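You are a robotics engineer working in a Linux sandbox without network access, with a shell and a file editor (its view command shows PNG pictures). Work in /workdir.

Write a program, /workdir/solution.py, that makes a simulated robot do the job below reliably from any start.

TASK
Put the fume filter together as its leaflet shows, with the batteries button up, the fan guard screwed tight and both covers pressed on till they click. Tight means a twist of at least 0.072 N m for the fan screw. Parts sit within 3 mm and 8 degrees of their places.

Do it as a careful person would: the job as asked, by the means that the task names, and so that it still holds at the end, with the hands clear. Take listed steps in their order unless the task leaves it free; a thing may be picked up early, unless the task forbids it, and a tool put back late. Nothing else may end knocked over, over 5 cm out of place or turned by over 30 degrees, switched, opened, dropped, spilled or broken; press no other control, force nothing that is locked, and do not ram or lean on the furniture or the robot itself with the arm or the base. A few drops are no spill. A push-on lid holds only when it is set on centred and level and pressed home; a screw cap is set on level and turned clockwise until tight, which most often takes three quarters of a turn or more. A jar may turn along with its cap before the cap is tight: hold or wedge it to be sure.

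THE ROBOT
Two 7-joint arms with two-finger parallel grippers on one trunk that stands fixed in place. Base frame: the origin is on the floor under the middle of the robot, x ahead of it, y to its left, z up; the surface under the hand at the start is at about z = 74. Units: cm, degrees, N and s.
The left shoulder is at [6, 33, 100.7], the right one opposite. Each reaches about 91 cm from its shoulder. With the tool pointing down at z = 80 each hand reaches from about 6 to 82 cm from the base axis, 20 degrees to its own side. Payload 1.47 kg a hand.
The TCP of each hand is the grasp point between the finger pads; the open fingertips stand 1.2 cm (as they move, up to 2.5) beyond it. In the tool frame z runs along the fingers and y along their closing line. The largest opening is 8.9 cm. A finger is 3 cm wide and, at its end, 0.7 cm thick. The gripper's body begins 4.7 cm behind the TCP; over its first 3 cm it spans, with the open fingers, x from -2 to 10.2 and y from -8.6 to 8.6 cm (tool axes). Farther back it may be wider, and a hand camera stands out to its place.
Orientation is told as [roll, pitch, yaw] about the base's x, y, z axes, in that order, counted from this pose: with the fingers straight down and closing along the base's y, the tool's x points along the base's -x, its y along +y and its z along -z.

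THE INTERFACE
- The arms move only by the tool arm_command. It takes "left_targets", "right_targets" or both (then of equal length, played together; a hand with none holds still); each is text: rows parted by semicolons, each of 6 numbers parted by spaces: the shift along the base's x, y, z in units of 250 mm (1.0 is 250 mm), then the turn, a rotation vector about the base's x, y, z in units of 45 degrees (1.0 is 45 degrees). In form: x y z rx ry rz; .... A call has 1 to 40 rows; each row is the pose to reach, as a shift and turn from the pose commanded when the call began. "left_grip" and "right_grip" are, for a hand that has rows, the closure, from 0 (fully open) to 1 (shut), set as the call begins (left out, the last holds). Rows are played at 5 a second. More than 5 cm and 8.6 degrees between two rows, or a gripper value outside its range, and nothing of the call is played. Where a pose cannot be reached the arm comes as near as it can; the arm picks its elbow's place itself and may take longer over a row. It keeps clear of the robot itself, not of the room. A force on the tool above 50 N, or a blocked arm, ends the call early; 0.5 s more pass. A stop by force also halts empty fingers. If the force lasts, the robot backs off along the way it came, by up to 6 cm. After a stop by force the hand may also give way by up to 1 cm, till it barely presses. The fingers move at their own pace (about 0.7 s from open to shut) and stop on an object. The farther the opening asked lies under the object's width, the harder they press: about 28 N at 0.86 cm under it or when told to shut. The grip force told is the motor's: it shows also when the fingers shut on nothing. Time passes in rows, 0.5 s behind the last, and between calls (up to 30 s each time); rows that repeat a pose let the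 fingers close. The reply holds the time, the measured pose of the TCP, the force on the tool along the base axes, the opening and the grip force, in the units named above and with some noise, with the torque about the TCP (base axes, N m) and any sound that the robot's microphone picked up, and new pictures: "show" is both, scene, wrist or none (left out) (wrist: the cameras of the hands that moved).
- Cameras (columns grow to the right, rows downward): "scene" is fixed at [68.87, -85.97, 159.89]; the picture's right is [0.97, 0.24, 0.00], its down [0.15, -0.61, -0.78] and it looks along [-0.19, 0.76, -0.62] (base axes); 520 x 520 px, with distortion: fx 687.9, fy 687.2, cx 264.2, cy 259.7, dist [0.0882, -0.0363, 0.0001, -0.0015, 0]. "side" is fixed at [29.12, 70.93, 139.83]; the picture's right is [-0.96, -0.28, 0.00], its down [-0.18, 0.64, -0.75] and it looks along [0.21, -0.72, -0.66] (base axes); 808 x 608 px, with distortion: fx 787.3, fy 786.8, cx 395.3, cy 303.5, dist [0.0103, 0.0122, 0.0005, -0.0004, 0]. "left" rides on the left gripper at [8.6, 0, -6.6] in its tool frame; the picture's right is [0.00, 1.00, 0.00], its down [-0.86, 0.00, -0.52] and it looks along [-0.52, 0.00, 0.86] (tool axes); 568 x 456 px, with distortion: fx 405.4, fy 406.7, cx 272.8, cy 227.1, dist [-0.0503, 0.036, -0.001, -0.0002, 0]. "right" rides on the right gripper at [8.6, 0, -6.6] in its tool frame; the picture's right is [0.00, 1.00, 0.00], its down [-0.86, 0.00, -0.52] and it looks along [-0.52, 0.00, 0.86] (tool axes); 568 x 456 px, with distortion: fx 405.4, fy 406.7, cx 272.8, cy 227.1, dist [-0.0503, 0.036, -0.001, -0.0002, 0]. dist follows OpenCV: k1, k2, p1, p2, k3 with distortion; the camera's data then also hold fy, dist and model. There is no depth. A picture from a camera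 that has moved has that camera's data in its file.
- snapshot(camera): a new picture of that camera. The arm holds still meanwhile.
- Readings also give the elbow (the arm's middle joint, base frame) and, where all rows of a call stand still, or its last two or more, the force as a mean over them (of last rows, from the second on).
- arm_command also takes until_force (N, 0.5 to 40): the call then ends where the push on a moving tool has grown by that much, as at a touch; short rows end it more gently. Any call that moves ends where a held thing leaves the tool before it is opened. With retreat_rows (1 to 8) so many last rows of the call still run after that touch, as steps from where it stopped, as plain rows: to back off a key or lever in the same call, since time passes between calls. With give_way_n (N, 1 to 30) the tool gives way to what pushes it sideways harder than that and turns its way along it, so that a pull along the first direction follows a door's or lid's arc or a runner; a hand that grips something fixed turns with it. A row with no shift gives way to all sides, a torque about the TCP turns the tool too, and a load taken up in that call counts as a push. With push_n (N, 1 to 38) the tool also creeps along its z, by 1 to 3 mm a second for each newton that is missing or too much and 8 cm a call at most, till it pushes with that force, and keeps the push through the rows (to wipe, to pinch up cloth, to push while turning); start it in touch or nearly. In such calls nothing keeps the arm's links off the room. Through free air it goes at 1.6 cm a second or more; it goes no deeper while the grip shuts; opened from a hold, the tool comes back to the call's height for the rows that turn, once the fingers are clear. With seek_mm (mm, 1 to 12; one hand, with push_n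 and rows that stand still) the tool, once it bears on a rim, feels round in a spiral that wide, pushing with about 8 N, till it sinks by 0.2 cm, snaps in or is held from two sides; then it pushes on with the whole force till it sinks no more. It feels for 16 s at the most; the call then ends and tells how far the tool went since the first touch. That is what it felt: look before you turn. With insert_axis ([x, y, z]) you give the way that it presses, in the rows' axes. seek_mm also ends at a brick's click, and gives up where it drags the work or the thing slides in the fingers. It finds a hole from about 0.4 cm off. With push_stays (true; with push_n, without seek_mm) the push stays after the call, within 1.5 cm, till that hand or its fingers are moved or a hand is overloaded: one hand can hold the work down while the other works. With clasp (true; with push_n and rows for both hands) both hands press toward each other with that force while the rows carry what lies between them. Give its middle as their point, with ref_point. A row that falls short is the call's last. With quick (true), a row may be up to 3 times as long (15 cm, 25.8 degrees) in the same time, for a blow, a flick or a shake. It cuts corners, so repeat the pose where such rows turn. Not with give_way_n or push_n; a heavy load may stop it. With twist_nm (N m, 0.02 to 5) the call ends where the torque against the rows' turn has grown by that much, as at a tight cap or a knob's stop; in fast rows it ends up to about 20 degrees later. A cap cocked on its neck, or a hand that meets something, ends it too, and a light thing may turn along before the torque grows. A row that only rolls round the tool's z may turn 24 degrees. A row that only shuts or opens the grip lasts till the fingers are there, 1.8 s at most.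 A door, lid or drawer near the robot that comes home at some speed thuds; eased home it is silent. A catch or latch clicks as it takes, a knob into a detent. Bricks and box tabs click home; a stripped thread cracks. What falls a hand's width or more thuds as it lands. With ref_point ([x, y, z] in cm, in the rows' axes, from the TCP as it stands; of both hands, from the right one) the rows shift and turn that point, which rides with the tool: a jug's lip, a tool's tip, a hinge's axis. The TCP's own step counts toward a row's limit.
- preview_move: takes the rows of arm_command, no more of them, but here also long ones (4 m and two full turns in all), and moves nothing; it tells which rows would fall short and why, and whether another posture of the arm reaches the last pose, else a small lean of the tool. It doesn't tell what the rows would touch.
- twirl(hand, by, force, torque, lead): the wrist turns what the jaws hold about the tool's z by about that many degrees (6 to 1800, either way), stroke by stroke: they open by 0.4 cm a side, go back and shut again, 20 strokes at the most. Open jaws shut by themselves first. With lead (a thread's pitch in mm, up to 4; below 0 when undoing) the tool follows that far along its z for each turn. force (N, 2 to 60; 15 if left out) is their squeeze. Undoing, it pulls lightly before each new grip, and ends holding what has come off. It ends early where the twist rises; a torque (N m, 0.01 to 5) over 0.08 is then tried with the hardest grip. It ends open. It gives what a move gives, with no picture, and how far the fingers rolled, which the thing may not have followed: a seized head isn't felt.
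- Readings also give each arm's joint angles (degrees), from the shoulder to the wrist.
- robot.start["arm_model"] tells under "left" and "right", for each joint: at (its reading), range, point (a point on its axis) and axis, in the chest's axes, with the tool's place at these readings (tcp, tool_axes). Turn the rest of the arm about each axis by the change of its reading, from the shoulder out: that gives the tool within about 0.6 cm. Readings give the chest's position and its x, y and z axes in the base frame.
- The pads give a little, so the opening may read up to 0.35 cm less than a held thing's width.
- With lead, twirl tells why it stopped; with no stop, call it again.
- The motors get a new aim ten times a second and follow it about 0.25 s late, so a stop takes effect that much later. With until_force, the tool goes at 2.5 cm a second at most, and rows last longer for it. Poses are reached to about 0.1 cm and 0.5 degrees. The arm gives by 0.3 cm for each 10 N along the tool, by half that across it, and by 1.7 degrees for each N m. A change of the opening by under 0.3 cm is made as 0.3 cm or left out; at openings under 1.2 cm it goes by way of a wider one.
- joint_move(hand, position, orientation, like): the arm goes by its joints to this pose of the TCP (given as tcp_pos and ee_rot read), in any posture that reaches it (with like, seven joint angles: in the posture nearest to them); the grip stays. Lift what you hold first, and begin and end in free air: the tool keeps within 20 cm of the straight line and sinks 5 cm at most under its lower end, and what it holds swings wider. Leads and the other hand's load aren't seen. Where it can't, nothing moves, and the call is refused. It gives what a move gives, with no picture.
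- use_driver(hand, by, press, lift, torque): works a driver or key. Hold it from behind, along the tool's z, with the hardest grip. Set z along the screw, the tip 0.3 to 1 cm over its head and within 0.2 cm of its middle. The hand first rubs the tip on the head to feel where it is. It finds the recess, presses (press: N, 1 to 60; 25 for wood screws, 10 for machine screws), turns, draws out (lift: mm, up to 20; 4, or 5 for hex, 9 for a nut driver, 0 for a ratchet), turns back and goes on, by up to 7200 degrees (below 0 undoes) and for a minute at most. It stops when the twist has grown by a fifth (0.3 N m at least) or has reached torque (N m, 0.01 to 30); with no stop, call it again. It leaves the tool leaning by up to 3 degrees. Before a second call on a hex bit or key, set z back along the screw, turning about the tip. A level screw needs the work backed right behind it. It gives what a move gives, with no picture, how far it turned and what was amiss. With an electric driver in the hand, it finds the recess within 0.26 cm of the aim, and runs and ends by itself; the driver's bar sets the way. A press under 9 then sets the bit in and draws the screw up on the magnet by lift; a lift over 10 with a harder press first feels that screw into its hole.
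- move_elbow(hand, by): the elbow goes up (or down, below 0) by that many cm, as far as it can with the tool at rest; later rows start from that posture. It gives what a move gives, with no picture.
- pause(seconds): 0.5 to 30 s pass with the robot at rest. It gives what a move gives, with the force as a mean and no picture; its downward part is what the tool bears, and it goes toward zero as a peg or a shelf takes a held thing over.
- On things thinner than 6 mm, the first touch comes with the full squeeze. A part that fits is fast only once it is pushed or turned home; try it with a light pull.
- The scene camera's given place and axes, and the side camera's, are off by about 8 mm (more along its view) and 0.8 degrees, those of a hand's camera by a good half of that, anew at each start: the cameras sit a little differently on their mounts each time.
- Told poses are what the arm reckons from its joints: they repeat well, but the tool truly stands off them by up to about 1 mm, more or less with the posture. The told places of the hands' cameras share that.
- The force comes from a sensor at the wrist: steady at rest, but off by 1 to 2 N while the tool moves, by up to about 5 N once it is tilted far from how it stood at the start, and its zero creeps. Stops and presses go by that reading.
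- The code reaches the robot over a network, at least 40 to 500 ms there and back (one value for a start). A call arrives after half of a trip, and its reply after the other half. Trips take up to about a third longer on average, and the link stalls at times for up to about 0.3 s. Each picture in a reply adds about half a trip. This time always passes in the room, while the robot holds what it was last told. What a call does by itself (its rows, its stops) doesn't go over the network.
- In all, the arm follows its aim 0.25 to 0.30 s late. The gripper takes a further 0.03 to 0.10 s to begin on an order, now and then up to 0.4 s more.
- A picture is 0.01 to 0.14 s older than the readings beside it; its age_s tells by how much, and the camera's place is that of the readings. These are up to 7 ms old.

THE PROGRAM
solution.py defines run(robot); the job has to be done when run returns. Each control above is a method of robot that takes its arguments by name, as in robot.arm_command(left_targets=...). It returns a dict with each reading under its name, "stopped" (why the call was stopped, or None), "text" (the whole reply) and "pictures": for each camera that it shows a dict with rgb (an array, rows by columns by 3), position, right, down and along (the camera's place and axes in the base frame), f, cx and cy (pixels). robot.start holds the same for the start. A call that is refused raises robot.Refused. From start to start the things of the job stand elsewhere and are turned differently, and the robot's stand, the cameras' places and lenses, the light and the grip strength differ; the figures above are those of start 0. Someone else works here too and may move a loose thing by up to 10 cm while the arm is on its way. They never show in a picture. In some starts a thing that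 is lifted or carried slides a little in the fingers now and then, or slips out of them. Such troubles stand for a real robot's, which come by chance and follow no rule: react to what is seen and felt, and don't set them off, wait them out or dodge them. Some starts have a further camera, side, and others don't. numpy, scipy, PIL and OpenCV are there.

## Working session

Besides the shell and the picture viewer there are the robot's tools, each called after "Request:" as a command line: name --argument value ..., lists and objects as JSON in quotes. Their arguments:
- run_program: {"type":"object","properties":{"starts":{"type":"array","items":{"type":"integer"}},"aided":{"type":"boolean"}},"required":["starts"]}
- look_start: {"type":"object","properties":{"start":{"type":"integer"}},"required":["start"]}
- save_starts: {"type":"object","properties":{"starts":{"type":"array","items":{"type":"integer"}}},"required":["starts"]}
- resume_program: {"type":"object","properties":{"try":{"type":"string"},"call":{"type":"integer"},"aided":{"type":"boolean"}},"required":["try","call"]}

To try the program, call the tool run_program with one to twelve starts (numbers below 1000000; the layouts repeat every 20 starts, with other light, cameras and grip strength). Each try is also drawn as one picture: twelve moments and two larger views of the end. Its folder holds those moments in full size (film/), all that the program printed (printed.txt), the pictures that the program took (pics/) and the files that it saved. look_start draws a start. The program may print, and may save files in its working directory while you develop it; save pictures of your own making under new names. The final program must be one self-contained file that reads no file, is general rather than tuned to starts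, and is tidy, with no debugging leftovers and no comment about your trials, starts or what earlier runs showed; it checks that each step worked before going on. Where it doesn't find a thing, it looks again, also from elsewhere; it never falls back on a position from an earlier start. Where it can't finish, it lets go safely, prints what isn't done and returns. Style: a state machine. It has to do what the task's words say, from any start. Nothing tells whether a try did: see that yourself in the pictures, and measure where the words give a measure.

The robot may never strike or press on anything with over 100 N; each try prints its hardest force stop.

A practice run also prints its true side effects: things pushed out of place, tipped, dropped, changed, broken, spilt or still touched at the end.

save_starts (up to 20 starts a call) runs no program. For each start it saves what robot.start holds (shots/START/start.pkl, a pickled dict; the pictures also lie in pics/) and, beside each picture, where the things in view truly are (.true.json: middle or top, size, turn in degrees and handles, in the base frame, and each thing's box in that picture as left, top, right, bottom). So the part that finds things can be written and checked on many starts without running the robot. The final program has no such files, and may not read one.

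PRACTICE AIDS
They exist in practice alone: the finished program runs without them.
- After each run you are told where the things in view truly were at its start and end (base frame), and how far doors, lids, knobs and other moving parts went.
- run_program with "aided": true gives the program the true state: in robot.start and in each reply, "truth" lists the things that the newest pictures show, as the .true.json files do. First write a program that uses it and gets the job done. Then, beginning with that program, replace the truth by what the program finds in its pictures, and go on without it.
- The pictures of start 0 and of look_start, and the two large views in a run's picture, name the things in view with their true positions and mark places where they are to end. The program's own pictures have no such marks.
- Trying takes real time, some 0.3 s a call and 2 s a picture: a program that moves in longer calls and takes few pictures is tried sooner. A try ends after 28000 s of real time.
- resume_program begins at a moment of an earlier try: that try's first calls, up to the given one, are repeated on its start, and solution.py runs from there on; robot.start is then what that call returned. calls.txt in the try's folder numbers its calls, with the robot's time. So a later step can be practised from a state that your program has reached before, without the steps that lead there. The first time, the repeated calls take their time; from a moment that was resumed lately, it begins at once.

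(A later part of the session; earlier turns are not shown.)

```bash
cd /workdir; cat src/i_job.py
```

```text
# --------------------------------------------------------------------------- the job

class State(enum.Enum):
    CALIBRATE = enum.auto()
    SURVEY = enum.auto()
    PLAN = enum.auto()
    TAKE = enum.auto()
    DRIVE = enum.auto()
    FIT = enum.auto()
    PRESS = enum.auto()
    CHECK = enum.auto()
    SET_DOWN = enum.auto()
    LOCATE = enum.auto()
    REVIEW = enum.auto()
    RECOVER = enum.auto()
    FINISH = enum.auto()
    END = enum.auto()


FIRST_LOOKS = ((55, -6, 32), (55, -6, 42), (55, -18, 36), (55, 8, 36), (44, 0, 36))
CALIBRATION_VIEWS = ((90, 31, 28), (0, 0, 20), (90, 0, 18), (90, 31, 19), (180, 15, 20), (270, 0, 18),
                     (0, -15, 22), (180, 35, 22), (90, 50, 20), (225, 20, 20))
SURVEY_ATTITUDES = ((90, 31), (0, 5), (90, 0))
PECKS = 0.13 * np.array([(0, 0), (-1, 0), (1, 0), (-0.3, -1), (0.3, 1), (-2, 0), (2, 0), (-1, 1), (1, -1)])
COVERS, THIN = (BLUE_COVER, GREEN_COVER), (SCREW, DRIVER)
MOST_SETBACKS = 10             # for each step
SNUG, TIGHTENING = 0.04, 0.11  # N m: by the fingers, and by the driver
PITCH = 0.8                    # mm
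MOST_OFF_AXIS = 0.9            # how far the driver may have slid off the tool's axis
TIGHT_TIP = 2.0                # the height of the driver's tip in a screw that is all the way down


class Job:
    """The state machine: each state is a method that returns the next state."""

    def __init__(self, robot):
        self.robot, self.world = robot, World()
        self.rig = Rig(robot, self.world)
        self.steps = leaflet_steps()
        self.state = State.CALIBRATE
        self.calibrated = False
        self.surveys = self.setbacks = self.redone = 0
        self.survey_due = 3                           # at so many setbacks all is looked over anew
        self.part = self.transfer = self.then = None  # what is being moved, how, and to what end
        self.detour = None                            # the step that stands a screw in the rack
        self.located = None                           # a part that was lost and has just been found again

    @property
    def arm(self):
        return self.rig.arm

    @property
    def step(self):
        return self.detour or next((step for step in self.steps if not step.part), None)

    @property
    def loose_screws(self):
        return [step for step in self.steps if step.kind is SCREW and not step.tight]

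    def planner(self, part):
        return Planner(self.world, part, {hand: arm.aim for hand, arm in self.rig.arms.items()})

    def run(self):
        while self.state is not State.END:
            checkpoint(self)  #DEV
            try:
                self.state = getattr(self, self.state.name.lower())()
            except Exception as trouble:  # whatever goes wrong, the held part is to be put down safely
                isinstance(trouble, Trouble) or note("BUG", __import__("traceback").format_exc())  #DEV
                print(f"{self.state.name.lower()}, {self.step.kind.name if self.step else 'end'}: {trouble}")
                note("TROUBLE", trouble)  #DEV
                self.setbacks += 1
                self.state = State.RECOVER
            if self.setbacks > MOST_SETBACKS and self.state is not State.END:
                self.state = State.FINISH if self.setbacks <= MOST_SETBACKS + 3 else State.END
        self.report()

    def report(self):
        undone = [step.kind.name for step in self.steps if not step.part]
        undone += ["tightening a screw"] * len(self.loose_screws)
        print("Not done: " + ", ".join(undone) if undone else "The fume filter is put together.")

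    # ----- finding things

    def calibrate(self):
        """Finds the housing, and from it how the cameras and fingers of both hands sit."""
        world, rig = self.world, self.rig
        for hand in reversed(HANDS):
            rig.arms[hand].set_opening(OPEN)
            rig.arms[hand].swing(parked(hand))
        rig.arm = rig.arms["right"]
        x, y, away = FIRST_LOOKS[self.setbacks % len(FIRST_LOOKS)]
        self.arm.swing(aimed_at(facing("right", 90, 31), np.array([x, y, DECK]), away))
        housing, match = spot_housing(self.arm.look())
        if match < 0.4:
            raise Trouble("the housing is not seen")
        world.housing, world.leaflet = housing, housing @ shift(0, 13.5, TABLE_TOP) @ turn(X, LEAFLET_SLOPE)
        for hand in HANDS:
            mount = rig.arms[hand].mount = Mount()
            poses = [aimed_at(facing(hand, yaw, pitch), world.housing[:3, 3], away + self.setbacks)
                     for yaw, pitch, away in CALIBRATION_VIEWS]
            poses = [pose for pose in poses if Space(world, hand).room(pose, OPEN) > 0.3][:6]
            housing = calibrate(rig.views_from(hand, poses), world.housing) if poses else None
            if housing is None:
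                raise Trouble("the housing is not seen clearly")
            if hand == "right":
                world.housing = housing
            mount.base = world.housing @ inverse(housing)
        self.calibrated, self.setbacks = True, 0
        return State.SURVEY

    def survey(self):
        """Looks over the whole bench, each time from other places, and takes stock of the loose parts."""
        world, rig, views, self.detour = self.world, self.rig, [], None
        yaw, pitch = SURVEY_ATTITUDES[self.surveys % len(SURVEY_ATTITUDES)]
        end = 30 + 3 * (self.surveys % 4)
        for hand in sorted(HANDS, key=lambda hand: hand != self.arm.hand):
            spots = [(-SIDE[hand] * x, y, BOARD_TOP) for y, xs in ((4, (2, 16, end)), (-13, (end, 16, 2)))
                     for x in xs]
            poses = [rig.outlook(hand, yaw, pitch, spot, 28) for spot in place(world.housing, spots)]
            views += rig.views_from(hand, [pose for pose in poses if pose is not None])
        if self.surveys:
            world.follow(views)
        elif (foot := spot_leaflet(views, world.housing)) is not None:
            world.leaflet = foot
        self.surveys, self.survey_due, world.obstacles = self.surveys + 1, self.setbacks + 3, Boxes()
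        world.parts = [part for part in world.parts if part.fitted
                       or not (part is self.part or Search(world, part.kind, views, part).misses(part.pose))]
        self.part = None
        for kind in KINDS:
            self.take_stock(kind, views)
        if world.loose(self.step.kind) or world.lying_on_housing():
            return State.PLAN
        world.mishaps.clear()
        self.part = Part(self.step.kind, world.housing @ self.step.seat)
        if self.is_seated(self.step, self.part, rig.views_of(self.part.pose[:3, 3])):
            world.parts.append(self.part)
            return State.PRESS if self.part.kind in COVERS else self.step_done()
        self.part = None
        raise Trouble("the part is not found")

    def take_stock(self, kind, views):
        """Finds the parts of a kind in the views; a doubtful find is looked at from close by."""
        world, shunned = self.world, []
        if kind is DRIVER and not any(part.kind is DRIVER for part in world.parts):
            pose, merit = Search(world, kind, views).in_stand()
            note("driver", six(inverse(world.housing) @ pose), merit)  #DEV
            if merit > 0.3:
                world.parts.append(Part(kind, pose))
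        thorough = self.surveys > 1 and kind is self.step.kind
        while sum(part.kind is kind for part in world.parts) < kind.count and len(shunned) < 3:
            found = Search(world, kind, views).best(thorough or bool(shunned), shunned)
            if not found or found[1] < 0.15:
                return
            note("found", kind.name, six(inverse(world.housing) @ found[0]), round(found[1], 2))  #DEV
            part = Part(kind, found[0])
            world.parts.append(part)
            if not (found[1] > 0.5 and world.stands_plainly(part) or self.inspect(part)):
                world.parts.remove(part)
                shunned.append(found[0])

    def inspect(self, part, point=None, away=19):
        """Looks for a part from several sides, round a point or its last known place.
        Returns whether it is found."""
        point = part.pose[:3, 3] if point is None else point
        seats = [raised(self.world.housing @ step.seat, over) for step in self.steps
                 if step.kind is part.kind and not step.part for over in np.arange(0, step.entry, 1.4)]
        for _ in range(3):
            views = self.rig.views_of(point, away)
            search = Search(self.world, part.kind, views, part)
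            hints = [pose for pose in [part.pose] + seats if np.linalg.norm(pose[:3, 3] - point) < 5]
            found = views and search.near(point, hints)
            note("inspect", part.kind.name, found and (six(inverse(self.world.housing) @ found[0]), round(found[1], 2)))  #DEV
            if not found or found[1] < (0.4 if away < 25 else 0.2):
                return False
            part.pose = search.righted(found[0], views)
            for view in views: show(view, part.kind.edges, part.pose, "inspect")  #DEV
            if away < 25 and np.linalg.norm(part.pose[:3, 3] - point) < 1.5 + max(part.kind.size) / 2:
                return True
            point, away = part.pose[:3, 3], 19
        return False

    def locate(self):
        """Finds the part in hand again: in its seat, near its last place, or by a new survey."""
        world, part, step = self.world, self.part, self.step
        seat = world.housing @ step.seat
        if part.kind is step.kind and distance(part.pose, seat) < 8:
            views = self.rig.views_of(place(seat, part.kind.size[2] / 2 * Z))
            if self.is_seated(step, part, views):
                return State.PRESS if part.kind in COVERS else self.step_done()
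        point = np.r_[part.pose[:2, 3], world.floor(part.pose[None, :3, 3], part) + 1]
        if self.inspect(part, point) or self.inspect(part, point, 32):
            self.located = part
            return State.PRESS if step.presses < 2 and self.is_stuck(step, part) else State.PLAN
        return State.SURVEY

    def is_stuck(self, step, part):
        """Whether a part stands upright in a step's seat, well past the rim."""
        pose = inverse(self.world.housing @ step.seat) @ part.pose
        return (part.kind is step.kind and part.kind not in (FAN, GUARD, SCREW, DRIVER) and pose[2, 2] > 0.99
                and np.linalg.norm(pose[:2, 3]) < 0.3 and pose[2, 3] < step.entry - 0.8)

    def is_seated(self, step, part, views):
        """Whether the views show a part in a step's seat; if so, its pose is set to that."""
        if not views:
            return False
        self.world.follow(views)
        kind, seat = part.kind, self.world.housing @ step.seat
        search = Search(self.world, kind, views, part)
        if step in RACK_STEPS:
            seat, merit = search.in_rack() or (seat, 0.0)
            seated = merit > 0.4
        elif kind is SCREW:
            seated = self.world.has_screw(seat, views)
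        elif kind is DRIVER:
            seat, merit = search.in_stand()
            seated = merit > 0.3
            note("seated?", six(inverse(self.world.housing) @ seat), round(merit, 2))  #DEV
        else:
            pose, merit = search.fitted(seat, views, (0.1, 0.1, 0.3, 1.5, 1.5, 1.5))
            off, turned = (0.22, 2.5) if kind in COVERS + (FAN, GUARD) else (0.3, 5)
            seated = merit > 0.4 and distance(pose, seat) < off and swivel(pose, seat) < turned
            note("seated?", six(inverse(seat) @ pose), round(merit, 2)); show(views[0], kind.edges, pose, "seat")  #DEV
        if seated:
            part.pose = seat
        return seated

    def review(self):
        """Sees whether the guard, or else the bare fan, is still in its seat; if not, it is to fit again."""
        stack = [step for step in self.steps if step.kind in (FAN, GUARD) and step.part][-1:]
        screws = [step for step in self.steps if step.kind is SCREW and step.part]
        views = stack and self.rig.views_of(stack[0].part.pose[:3, 3])
        if not views or any(self.is_seated(step, step.part, views) for step in stack + screws):
            self.world.in_doubt = False
            return State.PLAN
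        for step in screws:
            self.take_back(step)
        self.part, stack[0].part = stack[0].part, None
        self.part.fitted, self.world.in_doubt = False, self.part.kind is GUARD
        self.redone += 1
        return State.PLAN if self.inspect(self.part) else State.SURVEY

    def take_back(self, step):
        self.world.parts.remove(step.part)
        step.part, step.tight = None, False
        self.redone += 1

    # ----- moving a part

    def plan(self):
        """Picks a transfer: into the seat, else to a better place, else of a neighbour out of the way.
        What lies on the housing is taken first."""
        self.detour = None
        step, lying = self.step, self.world.lying_on_housing()
        if step is None:
            return State.FINISH
        if self.world.in_doubt and not lying:
            return State.REVIEW
        planners = [self.planner(part) for part in lying[:1] or self.world.loose(step.kind)]
        if not planners or self.setbacks >= self.survey_due:
            self.part = None
            return State.SURVEY
        self.part, self.transfer = planners[0].part, None
        if self.part.kind is step.kind and (step.kind is DRIVER or not (lying[1:] or self.world.in_doubt)):
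            self.plan_step(planners)
        if not self.transfer:
            self.plan_staging(planners)
        if not self.transfer:
            raise Trouble("there is no way to take the part")
        self.part = self.transfer.part
        t = self.transfer; note("plan", self.part.kind.name, t.hand, self.then.name, "rack" * bool(self.detour), "tilt", round(t.grip.tilt), "w", t.grip.width, round(t.opening, 1), "cost", round(t.cost, 2), six(inverse(self.world.housing) @ t.pose), six(t.goal))  #DEV
        return State.TAKE

    def plan_step(self, planners):
        """Looks for a transfer that does the step, or else stands its screw in the rack."""
        step = self.step
        if step.kind is DRIVER and self.loose_screws:
            self.transfer, self.then = planners[0].driving([s.part.pose for s in self.loose_screws]), State.DRIVE
        for target in [step] + (self.world.free_racks() if step.kind is SCREW else []):
            if not self.transfer:
                self.transfer, self.then = cheapest(planner.fitting(target) for planner in planners), State.FIT
                self.detour = target if self.transfer and target is not step else None

    def plan_staging(self, planners):
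        """Looks for a transfer to a free place: of the part, or else of one that may be in the way."""
        world, kind = self.world, self.part.kind
        needed = self.part.boxes + (SCREW.boxes.at(world.housing @ RACK).grown(2) if kind is SCREW else Boxes())
        gaps = {part: part.boxes.gap(needed, 5) for part in world.parts
                if not part.fitted and part.kind not in (kind, DRIVER)}
        planners = planners + [self.planner(part) for part in sorted(gaps, key=gaps.get) if gaps[part] < 4]
        stagings = (planner.staging(self.next_step(planner.part)) for planner in planners)
        self.transfer, self.then = next(filter(None, stagings), None), State.SET_DOWN

    def next_step(self, part):
        """The step that a loose part is to do next."""
        if part.kind is SCREW:
            return (self.world.free_racks(part) or RACK_STEPS)[0]
        return next(step for step in self.steps if step.kind is part.kind and not step.part)

    def sight(self, slack):
        """Looks at the part that is to be taken, and moves the grip along with it. Returns whether it is seen."""
        transfer, view = self.transfer, self.arm.look()
        pose, merit = Search(self.world, self.part.kind, [view], self.part).track(transfer.pose, [view])
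        note("sight", six(shift(*-transfer.pose[:3, 3]) @ pose @ inverse(transfer.pose) @ shift(*transfer.pose[:3, 3])), round(merit, 2)); show(view, self.part.kind.edges, pose, "sight")  #DEV
        seen = merit > (0.3 if self.part.kind is DRIVER else 0.4) and distance(pose, transfer.pose) < slack
        if seen:
            transfer.take = pose @ inverse(transfer.pose) @ transfer.take
            transfer.pose = self.part.pose = pose
        return seen

    def aim_at_rack(self):
        """Corrects the goal by a view from above: with a screw in the fingers, the rack is seen edge on."""
        world, rig, hand = self.world, self.rig, self.arm.hand
        point = (world.housing @ self.detour.seat)[:3, 3]
        poses = (rig.outlook(hand, yaw, pitch, point, 17) for pitch in (31, 10) for yaw in (90, 45, 135))
        views = rig.views_from(hand, [pose for pose in poses if pose is not None][:1])
        moved = world.holder_shift(self.detour, views) if views else None
        if moved is not None:
            self.transfer.goal = inverse(world.housing) @ moved @ world.housing @ self.transfer.goal

    def take(self):
        """Goes to the part by sight, grips it and lifts it."""
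        transfer, rig, planner = self.transfer, self.rig, self.planner(self.part)
        rig.use(transfer.hand)
        arm = self.arm
        self.world.mishaps.append(transfer)
        if self.detour:
            self.aim_at_rack()
        arm.set_opening(transfer.opening)
        rig.travel(planner.hover(transfer.take, transfer.opening))
        located, self.located = self.located, None
        if not self.sight(1.0) and self.part is not located:  # something may hide it from here
            raise Trouble("the part is not where it was")
        if planner.room_to_take(transfer.hand, transfer.take, transfer.grip.width, transfer.opening) < 0.08:
            self.setbacks += 0.5
            return State.PLAN
        if arm.feel(raised(transfer.take, 0.5), 4, 1.0):
            raise Trouble("the fingers met something")
        self.sight(0.4)
        if self.part.kind is SCREW and transfer.grip.tilt > 1:  # so low that the fingertips touch what it lies on
            arm.steer(raised(transfer.take, 0.3), 2)
            if arm.feel(raised(arm.aim, -0.6), 2, 0.15):
                transfer.pose = raised(transfer.pose, arm.tool[2, 3] - transfer.take[2, 3])
        else:
            arm.steer(transfer.take, 1, until_force=4)
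        note("at take", six(inverse(transfer.take) @ arm.tool))  #DEV
        rig.grasp(transfer)
        self.world.mishaps.clear()
        arm.glide(raised(arm.aim, 4.0 if self.part.kind is DRIVER else 3.0), 1.5)
        return self.then

    def set_down(self):
        """Stands the held part on a free place."""
        rig = self.rig
        goal = self.world.housing @ self.transfer.goal
        rig.come_down(rig.carrying(goal, 1.5))
        self.arm.glide(rig.carrying(goal, 0.9), 0.5, until_force=3)
        if rig.lower(goal, 2, beyond=0.9) > 0.8:
            self.world.obstacles += rig.part.kind.boxes.at(goal).grown(1.0)
            raise Trouble("something is in the way")
        rig.release()
        self.setbacks += 0.5
        rig.rise()
        return State.PLAN if self.inspect(self.part) else State.LOCATE

    def aim_point(self, view):
        """The pose at which the held part is to be let go, as a view from over the seat shows it."""
        world, step, load = self.world, self.step, self.rig.load.at(view.tool).grown(0.1)
        if step.holder:
            moved = world.holder_shift(step, [view], self.part, load) if view.tool[2, 2] < -0.98 else None
            return (np.eye(4) if moved is None else moved) @ world.housing @ self.transfer.goal
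        world.follow([view], self.part, load)
        goal = world.housing @ self.transfer.goal
        if step.kind is SCREW:
            hole = world.screw_hole(goal, [view], load)
            if hole is None:
                raise Trouble("the guard is not seen in its seat")
            goal = placed_at(goal, hole - (step.entry + SCREW_TIP) * Z)
        return goal

    def fit(self):
        """Brings the held part over its seat, aims by sight, lowers it by feel and lets go."""
        rig, arm, step = self.rig, self.arm, self.step
        rim = step.entry - step.fall
        for _ in range(3):
            view = rig.come_down(rig.carrying(self.world.housing @ self.transfer.goal, rim + 1.0))
            if not rig.hold_seen and step.kind is not DRIVER:  # the driver has no other place to go
                raise Trouble("the part is not seen in the fingers")
            goal = self.aim_point(view)
            if Space(self.world, arm.hand, self.part).room(rig.carrying(goal, step.slack), arm.width) < 0:
                raise Trouble("the part has slid too far in the fingers")
            arm.steer(rig.carrying(goal, rim + 0.25), until_force=4)
            note("aimed", six(shift(*-goal[:3, 3]) @ rig.held @ inverse(goal) @ shift(*goal[:3, 3])))  #DEV
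            arm.sounds = ""
            if (self.peck if step.kind in THIN else self.insert)(goal, rim):
                return self.let_go(goal)
            arm.glide(raised(arm.aim, goal[2, 3] + rim + 1.0 - rig.held[2, 3]), 1.0)
        raise Trouble("the part does not go in")

    def insert(self, goal, rim):
        """Lowers the held part into its seat, feeling round where it is caught. Returns whether it is in."""
        rig, arm, slack = self.rig, self.arm, self.step.slack
        if rig.lower(goal, 3, rim) < slack:
            return True
        arm.look()  #DEV
        sunk = arm.play([arm.aim], push_n=8, seek_mm=2.5)
        note("sought", six(shift(*-goal[:3, 3]) @ rig.held @ inverse(goal) @ shift(*goal[:3, 3])), arm.reading["text"].split("chest axes")[1][70:])  #DEV
        snapped = sunk and self.part.kind in COVERS and rig.held[2, 3] < goal[2, 3] + 0.6
        return snapped or rig.lower(goal, 3, rim) < slack

    def peck(self, goal, rim):
        """Lowers a thin part at one spot after another, till it finds its hole: dragged about, it would
        turn in the fingers. Returns whether it is in."""
        rig, arm = self.rig, self.arm
        ahead = frame(Z, arm.tool[:3, 1])[:3, :2]
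        for spot in PECKS:
            if spot.any():
                arm.look()  #DEV
                arm.glide(raised(arm.aim, goal[2, 3] + rim + 0.4 - rig.held[2, 3]), 0.5)
                arm.steer(rig.carrying(shift(*ahead @ spot) @ goal, rim + 0.2), 2)
                note("peck", six(shift(*-goal[:3, 3]) @ rig.held @ inverse(goal) @ shift(*goal[:3, 3])))  #DEV
            if rig.lower(goal, 2, rim, -0.1) < self.step.slack:
                return True
        return False

    def let_go(self, goal):
        """Lets go of the part in its seat: a thin one once it bears on something, a cover after a push."""
        rig, arm, kind = self.rig, self.arm, self.part.kind
        if kind in THIN:
            rig.lower(goal, 1.5)
        clicked = kind in COVERS and arm.press((12, 22, 28))
        rig.release()
        if kind is SCREW and not self.detour:
            self.run_down(goal)
        arm.glide(raised(arm.aim, 5), 2.0)
        return self.step_done() if clicked else State.PRESS if kind in COVERS else State.CHECK

    def run_down(self, screw):
        """Turns a screw that stands on its thread with the fingers, till it is snug."""
        arm = self.arm
        head = np.r_[screw[:2, 3], self.part.pose[2, 3] + HEAD]
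        start = frame(-Z, arm.tool[:3, 1], head + (fingertip(0.9) - 0.1) * Z)
        arm.steer(start, 2)
        tell(self.robot, arm, "before")  #DEV
        arm.call("twirl", hand=arm.hand, by=1800, lead=PITCH, torque=SNUG)
        arm.commanded = arm.told
        tell(self.robot, arm, "twirl")  #DEV

    def press(self):
        """Presses a part that has not gone home yet, with the shut fingers on its middle."""
        rig, arm, step = self.rig, self.arm, self.step
        top = place(self.world.housing @ step.seat, step.kind.size[2] / 2 * Z)
        pose = placed_at(facing(arm.hand, 90), top + fingertip(0) * Z)
        step.presses += 1
        rig.rise()
        arm.set_opening(0)
        rig.travel(raised(pose, 4))
        arm.sounds = ""
        arm.feel(raised(pose, -0.5), 3)
        home = arm.press((20, 30, 38) if step.kind in COVERS else (8,)) or arm.tool[2, 3] - pose[2, 3] < 0.15
        arm.glide(raised(pose, 6), 2.0)
        arm.set_opening(OPEN)
        if not home:
            raise Trouble("the part does not go home")
        return self.step_done() if step.kind in COVERS else State.CHECK

    def check(self):
        """Sees whether the part that was let go is in its seat."""
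        if not self.is_seated(self.step, self.part, [self.arm.look()]):
            raise Trouble("the part is not seen in its seat")
        return self.step_done()

    def step_done(self):
        if self.detour:
            self.setbacks += 0.5
        elif self.part.kind is DRIVER and self.loose_screws:
            self.setbacks += 1
            for step in self.loose_screws:
                if not self.is_seated(step, step.part, self.rig.views_of(step.part.pose[:3, 3])):
                    self.take_back(step)
        else:
            self.part.pose = self.world.housing @ self.step.seat
            self.part.fitted, self.step.part = True, self.part
            self.setbacks, self.survey_due = self.redone, self.redone + 3
        self.part = self.transfer = None
        return State.PLAN

    # ----- screws

    def drive(self):
        """Tightens the screws with the driver in the hand; it then goes back into its stand."""
        for step in self.loose_screws:
            for _ in range(4):
                if step.tight or not self.aim_driver(step.part.pose):
                    break
                step.tight = self.turn_screw()
        return State.FIT

    def aim_driver(self, screw):
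        """Sets the driver's tip over the head of the screw at a pose. Returns whether that could be done."""
        rig, arm, world, planner = self.rig, self.arm, self.world, self.planner(self.part)
        head = place(screw, -SCREW_TIP * Z)
        hover = planner.pointing(arm.hand, head + 2.1 * Z, rig.hold)
        if hover is None:
            return False
        view = rig.come_down(hover)
        if not rig.hold_seen or angle_between(rig.hold[:3, 2], -Z) > 4.5:
            return False
        load = rig.load.at(view.tool).grown(0.1)
        world.follow([view], self.part, load)
        hole = world.screw_hole(screw, [view], load)
        if hole is None:
            return False
        pose = planner.pointing(arm.hand, np.r_[hole[:2], head[2] + 0.7], rig.hold)
        note("driver hold", six(rig.hold @ turn(X, 180)))  #DEV
        if pose is None or abs(rig.hold[0, 3]) > MOST_OFF_AXIS:
            return False
        arm.steer(pose, until_force=4)
        return True

    def turn_screw(self):
        """Drives the screw under the driver's tip. Returns whether it ends all the way down and tight."""
        rig, arm = self.rig, self.arm
        start = arm.aim
        stopped = arm.call("use_driver", hand=arm.hand, by=3600, press=10, lift=4, torque=TIGHTENING)
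        arm.commanded = arm.told
        note(arm.reading["text"].split("chest axes")[1][70:], "tip", place(inverse(self.world.housing) @ rig.held, DRIVER_TIP * Z))  #DEV
        down = abs(place(rig.held, DRIVER_TIP * Z)[2] - self.world.level(TIGHT_TIP)) < 0.3
        arm.glide(raised(arm.aim, start[2, 3] + 2.5 - arm.aim[2, 3]), 1.0)
        arm.swing(raised(start, 2.5))
        return down and "twist has grown" in (stopped or "")

    # ----- setbacks and the end

    def recover(self):
        """Sets a held part down for a new grip, where that can be done; else looks for the part again."""
        rig = self.rig
        if not self.calibrated:
            return State.CALIBRATE
        self.world.in_doubt |= self.step is not None and self.step.kind is GUARD
        if rig.part and not self.arm.gripped:
            rig.lose()
        rig.rise()
        if not rig.part:
            self.arm.set_opening(OPEN)
            return State.LOCATE if self.part else State.PLAN
        self.transfer.take, self.transfer.pose = self.arm.tool, rig.held
        planner, step = self.planner(rig.part), self.next_step(rig.part)
        if step in RACK_STEPS and self.then is State.FIT and not self.detour:  # it goes back where it stood
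            self.detour, self.transfer.goal = step, placed_at(self.transfer.goal, step.seat[:3, 3] + step.fall * Z)
            return State.FIT
        placings = () if rig.part.kind is DRIVER else planner.placings(step)
        transfer = next(filter(None, (planner.putting(self.transfer, goals) for goals in placings)), None)
        if transfer:
            self.transfer, self.then, self.detour = transfer, State.SET_DOWN, None
        return self.then

    def finish(self):
        """Lets go of what is still held, where it bears on something, and takes the hand aside."""
        rig = self.rig
        if rig.part and self.arm.gripped:
            self.arm.feel(raised(self.arm.aim, self.world.level(TABLE_TOP) - rig.held[2, 3]), 3, 1.0)
            rig.release()
        rig.part = None
        if self.calibrated:
            rig.rise()
            rig.travel(parked(self.arm.hand))
        return State.END


def run(robot):
    Job(robot).run()
```

```bash
cd /workdir; cat src/h_arm.py; cat src/g_planning.py
```

```text
# --------------------------------------------------------------------------- moving

class Arm:
    """One arm: keeps track of the commanded pose and moves by absolute poses."""

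    def __init__(self, robot, hand):
        self.robot, self.hand, self.mount = robot, hand, Mount()
        self.reading = robot.start
        self.commanded = self.told
        self.gripped = None  # the opening at which the fingers stopped on a part
        self.sounds = ""

    def read(self, name):
        return self.reading[f"{self.hand}_{name}"]

    @property
    def told(self):
        pose = shift(*self.read("tcp_pos"))
        pose[:3, :3] = Rotation.from_euler("xyz", self.read("ee_rot"), degrees=True).as_matrix()
        return pose @ DOWN

    @property
    def tool(self):
        return self.mount.base @ self.told @ self.mount.tool

    @property
    def aim(self):
        return self.mount.base @ self.commanded @ self.mount.tool

    @property
    def width(self):
        return self.read("grip_width")

    def as_told(self, pose):
        return inverse(self.mount.base) @ pose @ inverse(self.mount.tool)

    def call(self, control, **arguments):
        self.reading = getattr(self.robot, control)(**arguments)
        self.sounds += str(self.reading.get("heard") or "")
        if self.gripped and self.width < self.gripped - 0.3:
            self.gripped, self.commanded = None, self.told
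            raise Trouble("the part has left the fingers")
        return self.reading["stopped"]

    def play(self, poses, opening=None, **options):
        """Plays poses as rows. Returns why the call was stopped, or None."""
        poses = [self.as_told(pose) for pose in poses]
        rows = [np.r_[(pose[:3, 3] - self.commanded[:3, 3]) / 25,
                      rotation_vector(pose @ inverse(self.commanded)) / 45] for pose in poses]
        options[f"{self.hand}_targets"] = ";".join(" ".join(f"{v:.6f}" for v in row) for row in rows)
        if opening is not None:
            options[f"{self.hand}_grip"] = float(np.clip(1 - opening / OPEN, 0, 1))
        stopped = self.call("arm_command", **options)
        strayed = stopped or distance(self.told, poses[-1]) > 1.5 or "push_n" in options
        self.commanded = self.told if strayed else poses[-1]
        return stopped

    def glide(self, target, step=3.0, rest=0, **options):
        """Goes straight to a pose, step cm a row, and stays there for rest rows."""
        count = math.ceil(max(distance(target, self.aim) / step, swivel(target, self.aim) / 7, 1e-6))
        return self.play(straight(self.aim, target, min(count, 40 - rest)) + [target] * rest, **options)

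    def follow(self, legs):
        """Plays the legs of a route, coming to rest at each corner."""
        poses = [pose for leg in legs for pose in leg + leg[-1:]]
        for first in range(0, len(poses), 40):
            stopped = self.play(poses[first:first + 40])
            if stopped:
                return stopped
        return None

    def steer(self, target, steps=3, **options):
        """Goes to a pose in a few calls, each making up for what the one before fell short."""
        for pose in straight(self.tool, target, steps):
            stopped = self.glide(pose @ inverse(self.tool) @ self.aim, 0.5, **options)
            if stopped:
                return stopped
        return None

    def feel(self, target, force, step=0.5):
        """Goes to a pose, or as far as a touch: a stop past which a further go does not get."""
        for go in range(4):
            before = self.tool
            if not self.glide(target, step, until_force=force):
                return False
            if go and distance(before, self.tool) < 0.1:
                break
        return True

    def press(self, pushes):
        """Presses straight along the tool, ever harder, till something is heard to snap, and eases off.
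        Returns whether it snapped."""
        if "snap" in self.sounds:
            return True
        for push in pushes:
            self.play([self.aim] * 8, push_n=push, give_way_n=2)
            if "snap" in self.sounds:
                break
        for less in (push / 2, 2):
            self.play([self.aim] * 8, push_n=less, give_way_n=1)
        return "snap" in self.sounds

    def set_opening(self, opening):
        self.gripped = None
        self.play([self.aim], opening)

    def swing(self, target):
        """Goes by the joints to a pose in free air. Unlike rows, this ends in the posture that was planned."""
        told, reached = self.as_told(target), posture(self.hand, target)
        if reached is None:
            raise NoWay("the arm does not reach there")
        angles = Rotation.from_matrix((told @ inverse(DOWN))[:3, :3]).as_euler("xyz", degrees=True)
        stopped = self.call("joint_move", hand=self.hand, position=told[:3, 3].tolist(),
                            orientation=angles.tolist(), like=reached[0].tolist())
        self.commanded = self.told if stopped else told
        return stopped

    def look(self):
        return View(self.robot.snapshot(camera=self.hand)["pictures"][self.hand], self.width, self.mount)


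GLANCES = ((0, 0), (90, 0), (90, 50), (180, 10), (45, 15), (135, 15), (90, 31), (0, 15), (45, -10))


def parked(hand):
    return placed_at(facing(hand, 60), (28, SIDE[hand] * 50, 105))


class Rig:
    """The two arms at the bench: one works while the other waits aside."""

    def __init__(self, robot, world):
        self.world = world
        self.arms = {hand: Arm(robot, hand) for hand in HANDS}
        self.arm = self.arms["right"]
        self.part = self.hold = None  # the part in the fingers, and its pose in the tool
        self.hold_seen = False        # whether the last look bore that pose out

    @property
    def load(self):
        return self.part.kind.boxes.at(self.hold) if self.part else Boxes()

    @property
    def held(self):
        return self.arm.tool @ self.hold

    def use(self, hand):
        if hand != self.arm.hand:
            self.travel(parked(self.arm.hand))
            self.arm = self.arms[hand]

    def rise(self):
        """Goes straight up until the fingers and their load are over the parts."""
        lowest = (finger_boxes(round(self.arm.width, 1)) + self.load).at(self.arm.tool).corners()[..., 2].min()
        way = self.world.level(BOARD_TOP + TRAVEL_HEIGHT) - lowest
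        if way > 0.1:
            self.arm.glide(raised(self.arm.aim, way), 2.0)

    def travel(self, goal):
        """Goes to a pose over the things: with a load on a straight way, else by the joints."""
        arm, space = self.arm, Space(self.world, self.arm.hand, self.part)
        legs = space.route(arm.aim, goal, arm.width, self.load)
        if legs is None and not self.part:
            self.rise()
            arm.swing(parked(arm.hand))
            legs = space.route(arm.aim, goal, arm.width)
        if legs is None:
            raise NoWay("the arm finds no way")
        stopped = arm.follow(legs) if self.part else any(self.sweep(leg, space) for leg in legs)
        if stopped or distance(arm.tool, goal) > 0.8 or swivel(arm.tool, goal) > 3:
            raise Trouble("the arm was stopped on its way")

    def sweep(self, leg, space):
        """Goes along a leg by the joints; where that is refused, by rows. Returns whether it was stopped."""
        arm = self.arm
        try:
            return any(arm.swing(pose) for pose in space.swings(arm.aim, leg, arm.width))
        except arm.robot.Refused:
            nearest = np.argmin([distance(pose, arm.aim) + swivel(pose, arm.aim) for pose in leg])
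            return arm.glide(leg[nearest]) or arm.follow([leg[nearest:]])

    def outlook(self, hand, yaw, pitch, point, away):
        """A free pose from which the hand's camera sees a point from about so far; or None."""
        space = Space(self.world, hand)
        for more in range(0, 10, 2):
            pose = aimed_at(facing(hand, yaw, pitch), point, away + more)
            lowest = (finger_boxes(OPEN) + hand_boxes(OPEN)).at(pose).corners()[..., 2].min()
            if lowest > self.world.level(BOARD_TOP + TRAVEL_HEIGHT) and space.room(pose, OPEN) > 0.6:
                return pose
        return None

    def views_from(self, hand, poses):
        self.use(hand)
        views = []
        for pose in poses:
            with contextlib.suppress(NoWay):
                self.travel(pose)
                views.append(self.arm.look())
        return views

    def views_of(self, point, away=19):
        """Up to four views of a point from different sides, by the hand that is best placed for it."""
        poses = {hand: [self.outlook(hand, yaw, pitch, point, away) for yaw, pitch in GLANCES] for hand in HANDS}
        hand = max(HANDS, key=lambda hand: 2 * sum(pose is not None for pose in poses[hand][:4])
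                   + 1.5 * (hand == self.arm.hand) + SIDE[hand] * point[1] / 20)
        return self.views_from(hand, [pose for pose in poses[hand] if pose is not None][:4])

    def grasp(self, transfer):
        """Shuts the fingers on a part and checks that they hold it as planned."""
        arm, kind, width = self.arm, transfer.part.kind, transfer.grip.width
        hold = squared(kind, inverse(arm.tool) @ transfer.pose)
        arm.set_opening(0.0 if kind in (SCREW, DRIVER) else width - 0.9)
        least = width - 0.4 if kind is not SCREW else 0.8 if transfer.grip.fits else 0.35
        if not least < arm.width < width + (0.4 if kind is not SCREW or transfer.grip.fits else 1.5):
            arm.set_opening(transfer.opening)
            raise Trouble("the fingers missed the part")
        if kind is DRIVER and (arm.width > 3.27) != (abs(hold[1, 1]) > 0.7):  # its sides look much alike
            hold, transfer.goal = hold @ turn(Z, 90), transfer.goal @ turn(Z, 90)
        arm.gripped, self.part, self.hold = arm.width, transfer.part, hold

    def driver_fit(self, views, guess):
        """The best fit of the held driver, which leans ever more between the pads as it works."""
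        tool = views[-1].tool
        ray = frame(guess[:3, 3] - views[-1].eye, tool[:3, 1], tool[:3, 3])
        fits = [fit_pose(views, DRIVER.edges, ray @ shift(0.3 * k) @ turn(Y, lean) @ inverse(ray) @ guess,
                         (0.3, 0.03, 0.15, 0.2, 3, 6), NEAR, pivot=tool)
                for k in range(-6, 7) for lean in (0, -4, 4, -8, 8)]
        return max(fits, key=lambda fit: fit.share_within(1.3))

    def screw_fit(self, views, guess):
        """The best fit of the held screw, moved only in the ways that the camera can tell."""
        from_above, head, found = abs(self.hold[2, 2]) > 0.98, guess @ shift(z=HEAD), []
        spreads = (0.15, 0.02, 0.02, 3, 2, 0.1) if from_above else (0.02, 0.02, 0.15, 3, 0.1, 0.1)
        for lean, along in itertools.product((0, -6, 6, -12, 12), (0, -0.2, 0.2)):
            start = head @ shift(*along * (X if from_above else Z)) @ turn(X, lean) @ shift(z=-HEAD)
            fit = fit_pose(views, SCREW.edges, start, spreads, NEAR[1:], pivot=head)
            found.append((fit.share_within(1.3) - 0.004 * abs(lean) - 0.4 * abs(along), fit))
        return max(found, key=lambda entry: entry[0])[1]

    def block_fit(self, views, guess):
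        """The best fit of any other held part: as it was gripped, unless it has plainly slid between the pads."""
        tool, edges, views = views[-1].tool, self.part.kind.edges, [view.opened() for view in views]
        fit = fit_pose(views, edges, guess, (0.1, 0.03, 0.015, 0.2, 0.3, 0.2), HELD,
                       pivot=tool @ shift(z=fingertip(self.arm.width) - 0.8))
        if fit.share_within(2) > 0.87:
            return fit
        ray, found = frame(guess[:3, 3] - views[-1].eye, tool[:3, 1], guess[:3, 3]), [(fit.share_within(2) + 0.05, fit)]
        for across, along, spin in itertools.product(0.3 * np.arange(-3, 4), (0, -0.2, 0.35), (0, -5, 5, -10, 10)):
            start = ray @ shift(across, 0, along) @ turn(Y, spin) @ inverse(ray) @ guess
            fit = fit_pose(views, edges, start, (0.3, 0.03, 0.075, 0.2, 0.5, 0.2), HELD, pivot=ray)
            found.append((fit.share_within(2) - 0.1 * distance(fit.pose, guess) - 0.015 * abs(spin), fit))
        note("slid?", round(found[0][0] - 0.05, 2), round(max(entry[0] for entry in found[1:]), 2))  #DEV
        return max(found, key=lambda entry: entry[0])[1]

    def check_hold(self, views):
        """Measures how the part sits in the fingers."""
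        tool, kind = views[-1].tool, self.part.kind
        fit = {DRIVER: self.driver_fit, SCREW: self.screw_fit}.get(kind, self.block_fit)(views, tool @ self.hold)
        note("hold", kind.name, (inverse(tool) @ fit.pose)[:3, 3], six(inverse(tool) @ fit.pose @ inverse(self.hold))[3:], (inverse(tool) @ fit.pose - self.hold)[:3, 3], round(fit.share, 2), fit.count); show(views[-1], kind.edges, fit.pose, "hold")  #DEV
        self.hold_seen = fit.share > 0.3
        if self.hold_seen:
            self.hold = inverse(tool) @ fit.pose

    def come_down(self, tool):
        """Brings the held part down to a pose of the tool, and checks its hold in two views that show it
        before different grounds. Returns the view from that pose."""
        self.travel(raised(tool, 2.5))
        above = self.arm.look()
        self.arm.glide(tool, 1.0, until_force=5)
        view = self.arm.look()
        self.check_hold([above.as_from(view), view])
        return view

    def carrying(self, pose, over=0.0):
        """The tool's pose that has the held part so far over a pose."""
        return raised(pose, over) @ inverse(self.hold)

    def lower(self, pose, force, rim=0.0, beyond=0.3):
        """Lowers the held part to a little beyond a pose, or till it bears on something; it creeps
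        past a rim that lies so far over the pose. Returns how far over the pose it ends."""
        for over, step in ((max(rim - 0.3, -beyond), 0.06), (-beyond, 0.3)):
            way = pose[2, 3] + over - self.held[2, 3]
            if way < -0.1 and self.arm.feel(raised(self.arm.aim, way), force, step):
                break
        note("lowered", six(shift(*-pose[:3, 3]) @ self.held @ inverse(pose) @ shift(*pose[:3, 3])))  #DEV
        return self.held[2, 3] - pose[2, 3]

    def lose(self):
        """Takes note that the held part has fallen: it lies somewhere under the hand."""
        floor = self.world.floor(self.held[None, :3, 3], self.part)[0]
        self.part.pose = raised(self.held, floor + 1 - self.held[2, 3])
        self.part = self.hold = None

    def release(self):
        self.part.pose = self.held
        self.arm.set_opening(np.clip(self.arm.width + 0.8, 1.8, OPEN))
        self.part = self.hold = None


# --------------------------------------------------------------------------- planning

TRAVEL_HEIGHT = 6.7  # over the board: clear of any part that stands on it
CARRYING_STEP = 3.0  # from one row to the next


class Space:
    """The room that one hand has among the things."""

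    def __init__(self, world, hand, without=None):
        self.world, self.hand = world, hand
        self.things = world.things(without) + world.obstacles
        if not any(part.kind is DRIVER for part in world.parts):
            self.things += DRIVER.boxes.at(world.housing @ STAND)
        self.solids = self.things + (BENCH_BOXES + UNSEEN_BOXES).at(world.housing) + TRUNK
        self.bulky = self.things + OTHER_SHOULDER[hand].grown(3)

    def room(self, tool, width, load=Boxes(), enough=1.0):
        """The gap that hand, load and arm keep beyond their margins; -inf out of reach."""
        reached = posture(self.hand, tool)
        if reached is None:
            return -math.inf
        width = round(width, 1)
        room = (finger_boxes(width) + load).at(tool).gap(self.things, enough)
        if room > 0:
            room = min(room, hand_boxes(width).at(tool).gap(self.solids, enough + 0.4) - 0.4)
        if room > 0:
            room = min(room, arm_boxes(reached[1], tool).gap(self.bulky, enough + 1) - 1)
        return room

    def room_along(self, poses, width, load=Boxes()):
        room = 1.0
        for pose in poses:
            room = min(room, self.room(pose, width, load))
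            if room <= 0:
                break
        return room

    def arc(self, start, end, count):
        """So many poses on the tool's way from start to end when the joints turn evenly."""
        first, last = (posture(self.hand, pose)[0] for pose in (start, end))
        return [forward(self.hand, first + share * (last - first))[0] for share in np.arange(1, count + 1) / count]

    def between(self, start, end):
        """Poses on the straight way from start to end, turning as the joints would;
        None where the arm cannot follow them."""
        if any(posture(self.hand, pose) is None for pose in (start, end)):
            return None
        count = math.ceil(max(distance(start, end) / CARRYING_STEP, 1e-6))
        while True:
            poses = [placed_at(turned, shifted[:3, 3]) for turned, shifted
                     in zip(self.arc(start, end, count)[:-1], straight(start, end, count))] + [end]
            swing = max(swivel(a, b) for a, b in zip([start] + poses, poses))
            if swing < 8:
                break
            count = math.ceil(count * swing / 7.5)
        postures = [posture(self.hand, pose) for pose in [start] + poses]
        if any(reached is None for reached in postures):
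            return None
        return poses if np.abs(np.diff([angles for angles, _ in postures], axis=0)).max() < 30 else None

    def swings(self, start, leg, width):
        """As few poses of a leg as will do when the joints swing from each to the next."""
        arc, half = self.arc(start, leg[-1], len(leg)), len(leg) // 2
        if not half or (min(pose[2, 3] for pose in arc) > min(start[2, 3], leg[-1][2, 3]) - 0.8
                        and max(map(distance, arc, leg)) < 14
                        and self.room_along(arc, width) > 0.7 * self.room_along(leg, width)):
            return leg[-1:]
        return self.swings(start, leg[:half], width) + self.swings(leg[half - 1], leg[half:], width)

    def route(self, start, end, width, load=Boxes()):
        """Legs of poses that lead from start to end over the things, or None."""
        if posture(self.hand, end) is None:
            return None
        wanted = 0.7 * max(0.01, min(self.room(pose, width, load) for pose in (start, end)))
        shoulder = np.array([6.0, 33 * SIDE[self.hand], 0.0])
        low = [(finger_boxes(round(width, 1)) + load).at(pose).corners()[..., 2].min()
               for pose in (start, end)]
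        for rise, back in sorted(itertools.product((0, 3, 6, 10, 15), (0, 4, 9, 16)), key=sum):
            level = self.world.level(BOARD_TOP + TRAVEL_HEIGHT + rise)
            stops = [raised(pose, max(0.0, level - under)) for pose, under in zip((start, end), low)]
            stops = [shift(*back * unit((shoulder - pose[:3, 3]) * (1, 0.5, 0))) @ pose for pose in stops]
            legs = [self.between(a, b) for a, b in zip([start] + stops, stops + [end])
                    if not np.allclose(a, b, atol=1e-3)]
            if None not in legs and all(self.room_along(leg, width, load) >= wanted for leg in legs):
                return legs
        return None


def straight(start, end, count):
    """So many poses on the shortest way from start to end, the last at end."""
    spin, way = rotation_vector(end @ inverse(start)), end[:3, 3] - start[:3, 3]
    return [placed_at(nudge(np.r_[0, 0, 0, spin * share]) @ start, start[:3, 3] + way * share)
            for share in np.arange(1, count + 1) / count]


def squared(kind, hold):
    """How a part at this pose in the tool ends up once the pads have centred and aligned it."""
    own = np.abs(hold[1, :3]).argmax()
    across = kind.is_round and abs(hold[1, 2]) < 0.75
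    old = hold[:3, 2 if kind.is_round else own]
    new = old * (1, 0, 1) if across else Y * np.sign(old[1])
    point = place(hold, HEAD * Z * (kind is SCREW and across))
    return shift(*point * (1, 0, 1)) @ turn(np.cross(old, new) + 1e-12, angle_between(old, new)) @ shift(*-point) @ hold


@dataclass
class Transfer:
    """How one hand takes a part and puts it somewhere."""
    hand: str
    part: Part
    grip: Grip
    pose: np.ndarray  # the part's pose, or a turn of it that looks the same
    take: np.ndarray  # the tool's pose when the fingers shut
    opening: float
    cost: float
    goal: np.ndarray = None  # where the part is to be let go, in the housing's frame

    @property
    def hold(self):
        return squared(self.part.kind, inverse(self.take) @ self.pose)


class Planner:
    """Finds grips and places for one part."""

    def __init__(self, world, part, tools):
        self.world, self.part, self.kind, self.tools = world, part, part.kind, tools
        self.spaces = {hand: Space(world, hand, part) for hand in HANDS}

    def deepest(self, pose, grip, floor=None):
        """How deep the fingers may go on the part at a pose before they meet the floor under it."""
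        tool, width = pose @ grip.tool(0), round(grip.width, 1)
        if tool[2, 2] > -0.3:
            return -math.inf
        tips = (finger_boxes(width) + finger_boxes(min(OPEN, width + 1))).at(tool).corners()[::2].reshape(-1, 3)
        gap = (tips[:, 2] - (floor or self.world.floor(tips, self.part))).min()
        return min(grip.most, (gap - (0.0 if self.kind is SCREW else 0.17)) / -tool[2, 2])

    def hover(self, take, opening):
        """The tool's pose from which the part is looked at first."""
        hover = take @ shift(z=-6.5)
        lowest = finger_boxes(round(opening, 1)).at(hover).corners()[..., 2].min()
        return raised(hover, max(0.0, self.world.level(BOARD_TOP + TRAVEL_HEIGHT) - lowest))

    def room_to_take(self, hand, take, width, opening):
        space = self.spaces[hand]
        return min(space.room_along([take] + straight(take, self.hover(take, opening), 3), opening),
                   space.room_along([take, raised(take, 3.0)], width))

    def effort(self, hand, pose):
        """A cost for poses far from where the hand is, near the end of its reach, or tried in vain."""
        angles = posture(hand, pose)[0]
        tight = np.clip(1 - np.minimum(angles - JOINT_RANGE[:, 0], JOINT_RANGE[:, 1] - angles) / 15, 0, 1)
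        now = self.tools[hand]
        vain = sum(0.3 + (distance(pose, tried.take) < 1.5 and swivel(pose, tried.take) < 20)
                   for tried in self.world.mishaps if tried.hand == hand)
        return 0.6 * tight.sum() + min(distance(pose, now), 10) / 60 + min(swivel(pose, now), 90) / 300 + vain

    def taking(self, hand, pose, grip, most):
        """The best way to take the part at a pose with a grip, at most so deep; None if there is none."""
        ways = []
        if self.kind.is_round and abs(pose[2, 2]) < 0.99:
            pose = frame(pose[:3, 2], np.cross(Z, pose[:3, 2]), pose[:3, 3])
        for variant in (pose @ spin for spin in self.kind.turns):
            roll = abs(variant[2] @ grip.pose[:, 1])
            if roll > (0.3 if self.kind.is_round else 0.45):
                continue
            depth = min(most, self.deepest(variant, grip))
            if depth < grip.least:
                continue
            take = variant @ grip.tool(depth)
            span = 2 * np.abs(place(inverse(take) @ variant, self.kind.hull)[:, 1]).max()
            for spare in (1.8, 0.9):
                opening = min(OPEN, max(grip.width, span) + spare)
                room = self.room_to_take(hand, take, grip.width, opening)
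                if room > 0.2:
                    cost = grip.cost + 2.8 - room - spare + most - depth + 3 * roll + self.effort(hand, take)
                    ways.append(Transfer(hand, self.part, grip, variant, take, opening, cost))
                if room > 0.2 or room == -math.inf:
                    break
        return cheapest(ways)

    def putting(self, transfer, goals):
        """The transfer with the best of the goals, or None where the hand has no room at any."""
        space, hold, width, ways = self.spaces[transfer.hand], transfer.hold, transfer.grip.width, []
        for goal in goals:
            put = goal @ inverse(hold)
            above = straight(put, raised(put, 3.5 + self.kind.size[2]), 3)
            room = min(space.room(put, width), space.room_along([put] + above, min(OPEN, width + 0.7)))
            if room > 0.08:
                ways.append(replace(transfer, goal=inverse(self.world.housing) @ goal,
                                    cost=transfer.cost + 1 - room + self.effort(transfer.hand, put) / 2))
        return cheapest(ways)

    def transfers(self, pose, goals, grips, floor):
        """Transfers from a pose to one of the goals, over a floor: the best for each grip and hand."""
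        for grip in sorted(grips, key=lambda grip: grip.cost):
            most = self.deepest(goals[0], grip, self.world.level(floor))
            for hand in HANDS if most >= grip.least else ():
                transfer = self.taking(hand, pose, grip, most)
                transfer = transfer and self.putting(transfer, goals)
                if transfer:
                    yield transfer

    def fitting(self, step, pose=None):
        """The best transfer straight to a step's seat, or None."""
        goal = self.world.housing @ raised(step.seat, step.fall)
        goals = [goal @ spin for spin in self.kind.turns if spin[2, 2] > 0]
        return cheapest(self.transfers(self.part.pose if pose is None else pose, goals,
                                       [grip for grip in self.kind.grips if grip.fits], step.floor))

    def pointing(self, hand, point, hold):
        """The tool's pose that has the driver's tip at a point: upright if the arm reaches that,
        else leaning a little; None if it does not reach there."""
        inward = np.cross(point - (6, 33 * SIDE[hand], 0), Z)
        for lean in range(9):
            attitude = turn(inward, lean) @ facing(hand, 90)
            pose = placed_at(attitude, point - attitude[:3, :3] @ place(hold, DRIVER_TIP * Z))
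            if self.spaces[hand].room_along([pose, raised(pose, 2.5)], DRIVER.size[1]) > 0:
                return pose
        return None

    def driving(self, screws):
        """The best way to take the driver from behind, by a hand that reaches these screws; or None."""
        ways, points = [], [place(screw, (over - SCREW_TIP) * Z) for screw in screws for over in (0.7, 2.1)]
        for hand, grip in itertools.product(HANDS, (grip for grip in DRIVER.grips if grip.tilt < 1)):
            transfer = self.part.pose[2, 2] > 0.98 and self.taking(hand, self.part.pose, grip, grip.most)
            poses = [self.pointing(hand, point, transfer.hold) for point in points] if transfer else [None]
            if all(pose is not None for pose in poses):
                lean = max(angle_between(pose[:3, 2], -Z) for pose in poses)
                back = frame(Z, (inverse(self.world.housing) @ transfer.pose)[:3, 1], STAND[:3, 3])
                ways.append(replace(transfer, cost=transfer.cost + lean, goal=back))
        return cheapest(ways)

    def spots(self, rest):
        """Free places on the board for the part in a rest, the roomiest near the housing first."""
        things, found, spots = self.spaces["right"].things, [], []
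        probe = Boxes.rod(0.5, 0.2, 3.0)
        reach = np.linalg.norm(place(rest, self.kind.hull)[:, :2], axis=1).max()
        for x, y in itertools.product(range(-27, 28, 3), range(-18, 8, 3)):
            spot = self.world.housing @ shift(x, y, BOARD_TOP)
            room = probe.at(spot).gap(things, 9.0) - reach
            if room > 0.6:
                found.append((math.hypot(x, y + 12) / 6 - min(room, 4.5), spot))
        for _, spot in sorted(found, key=lambda entry: entry[0]):
            if all(distance(spot, other) > 5 for other in spots):
                spots.append(spot)
        return spots[:8]

    def prospect(self, step, pose, handy):
        """What the next transfer would cost from a pose: to the seat from a handy rest, else upright."""
        if handy:
            transfer = self.fitting(step, pose)
        else:
            transfer = cheapest(self.taking(hand, pose, grip, grip.most) for hand in HANDS
                                for grip in self.kind.grips if abs(grip.tilt - 45) < 1)
        return transfer.cost if transfer else math.inf

    def placings(self, step):
        """Groups of poses in which the part would be good to be had: one group for each spot and rest."""
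        for rest in (rest for rest in self.kind.rests if rest[2, 2] > -0.5):
            for spot in self.spots(rest):
                poses = [spot @ turn(Z, yaw) @ self.kind.resting(rest) for yaw in range(0, 360, 30)]
                period = 12 if rest[2, 2] < 0.99 else 1 if self.kind.is_round else 6
                costs = [self.prospect(step, pose, rest is self.kind.rests[0]) for pose in poses[:period]]
                good = [pose for pose, cost in zip(poses, itertools.cycle(costs)) if cost < min(costs) + 0.5]
                if good:
                    yield good

    def staging(self, step):
        """A transfer to a free place from which the part is better to be had, or None."""
        grips = [grip for grip in self.kind.grips
                 if any(self.taking(hand, self.part.pose, grip, grip.most) for hand in HANDS)]
        for goals in self.placings(step) if grips else ():
            transfer = cheapest(itertools.islice(self.transfers(self.part.pose, goals, grips, BOARD_TOP), 6))
            if transfer:
                return transfer
        return None


def cheapest(transfers):
    return min(filter(None, transfers), key=lambda transfer: transfer.cost, default=None)
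```

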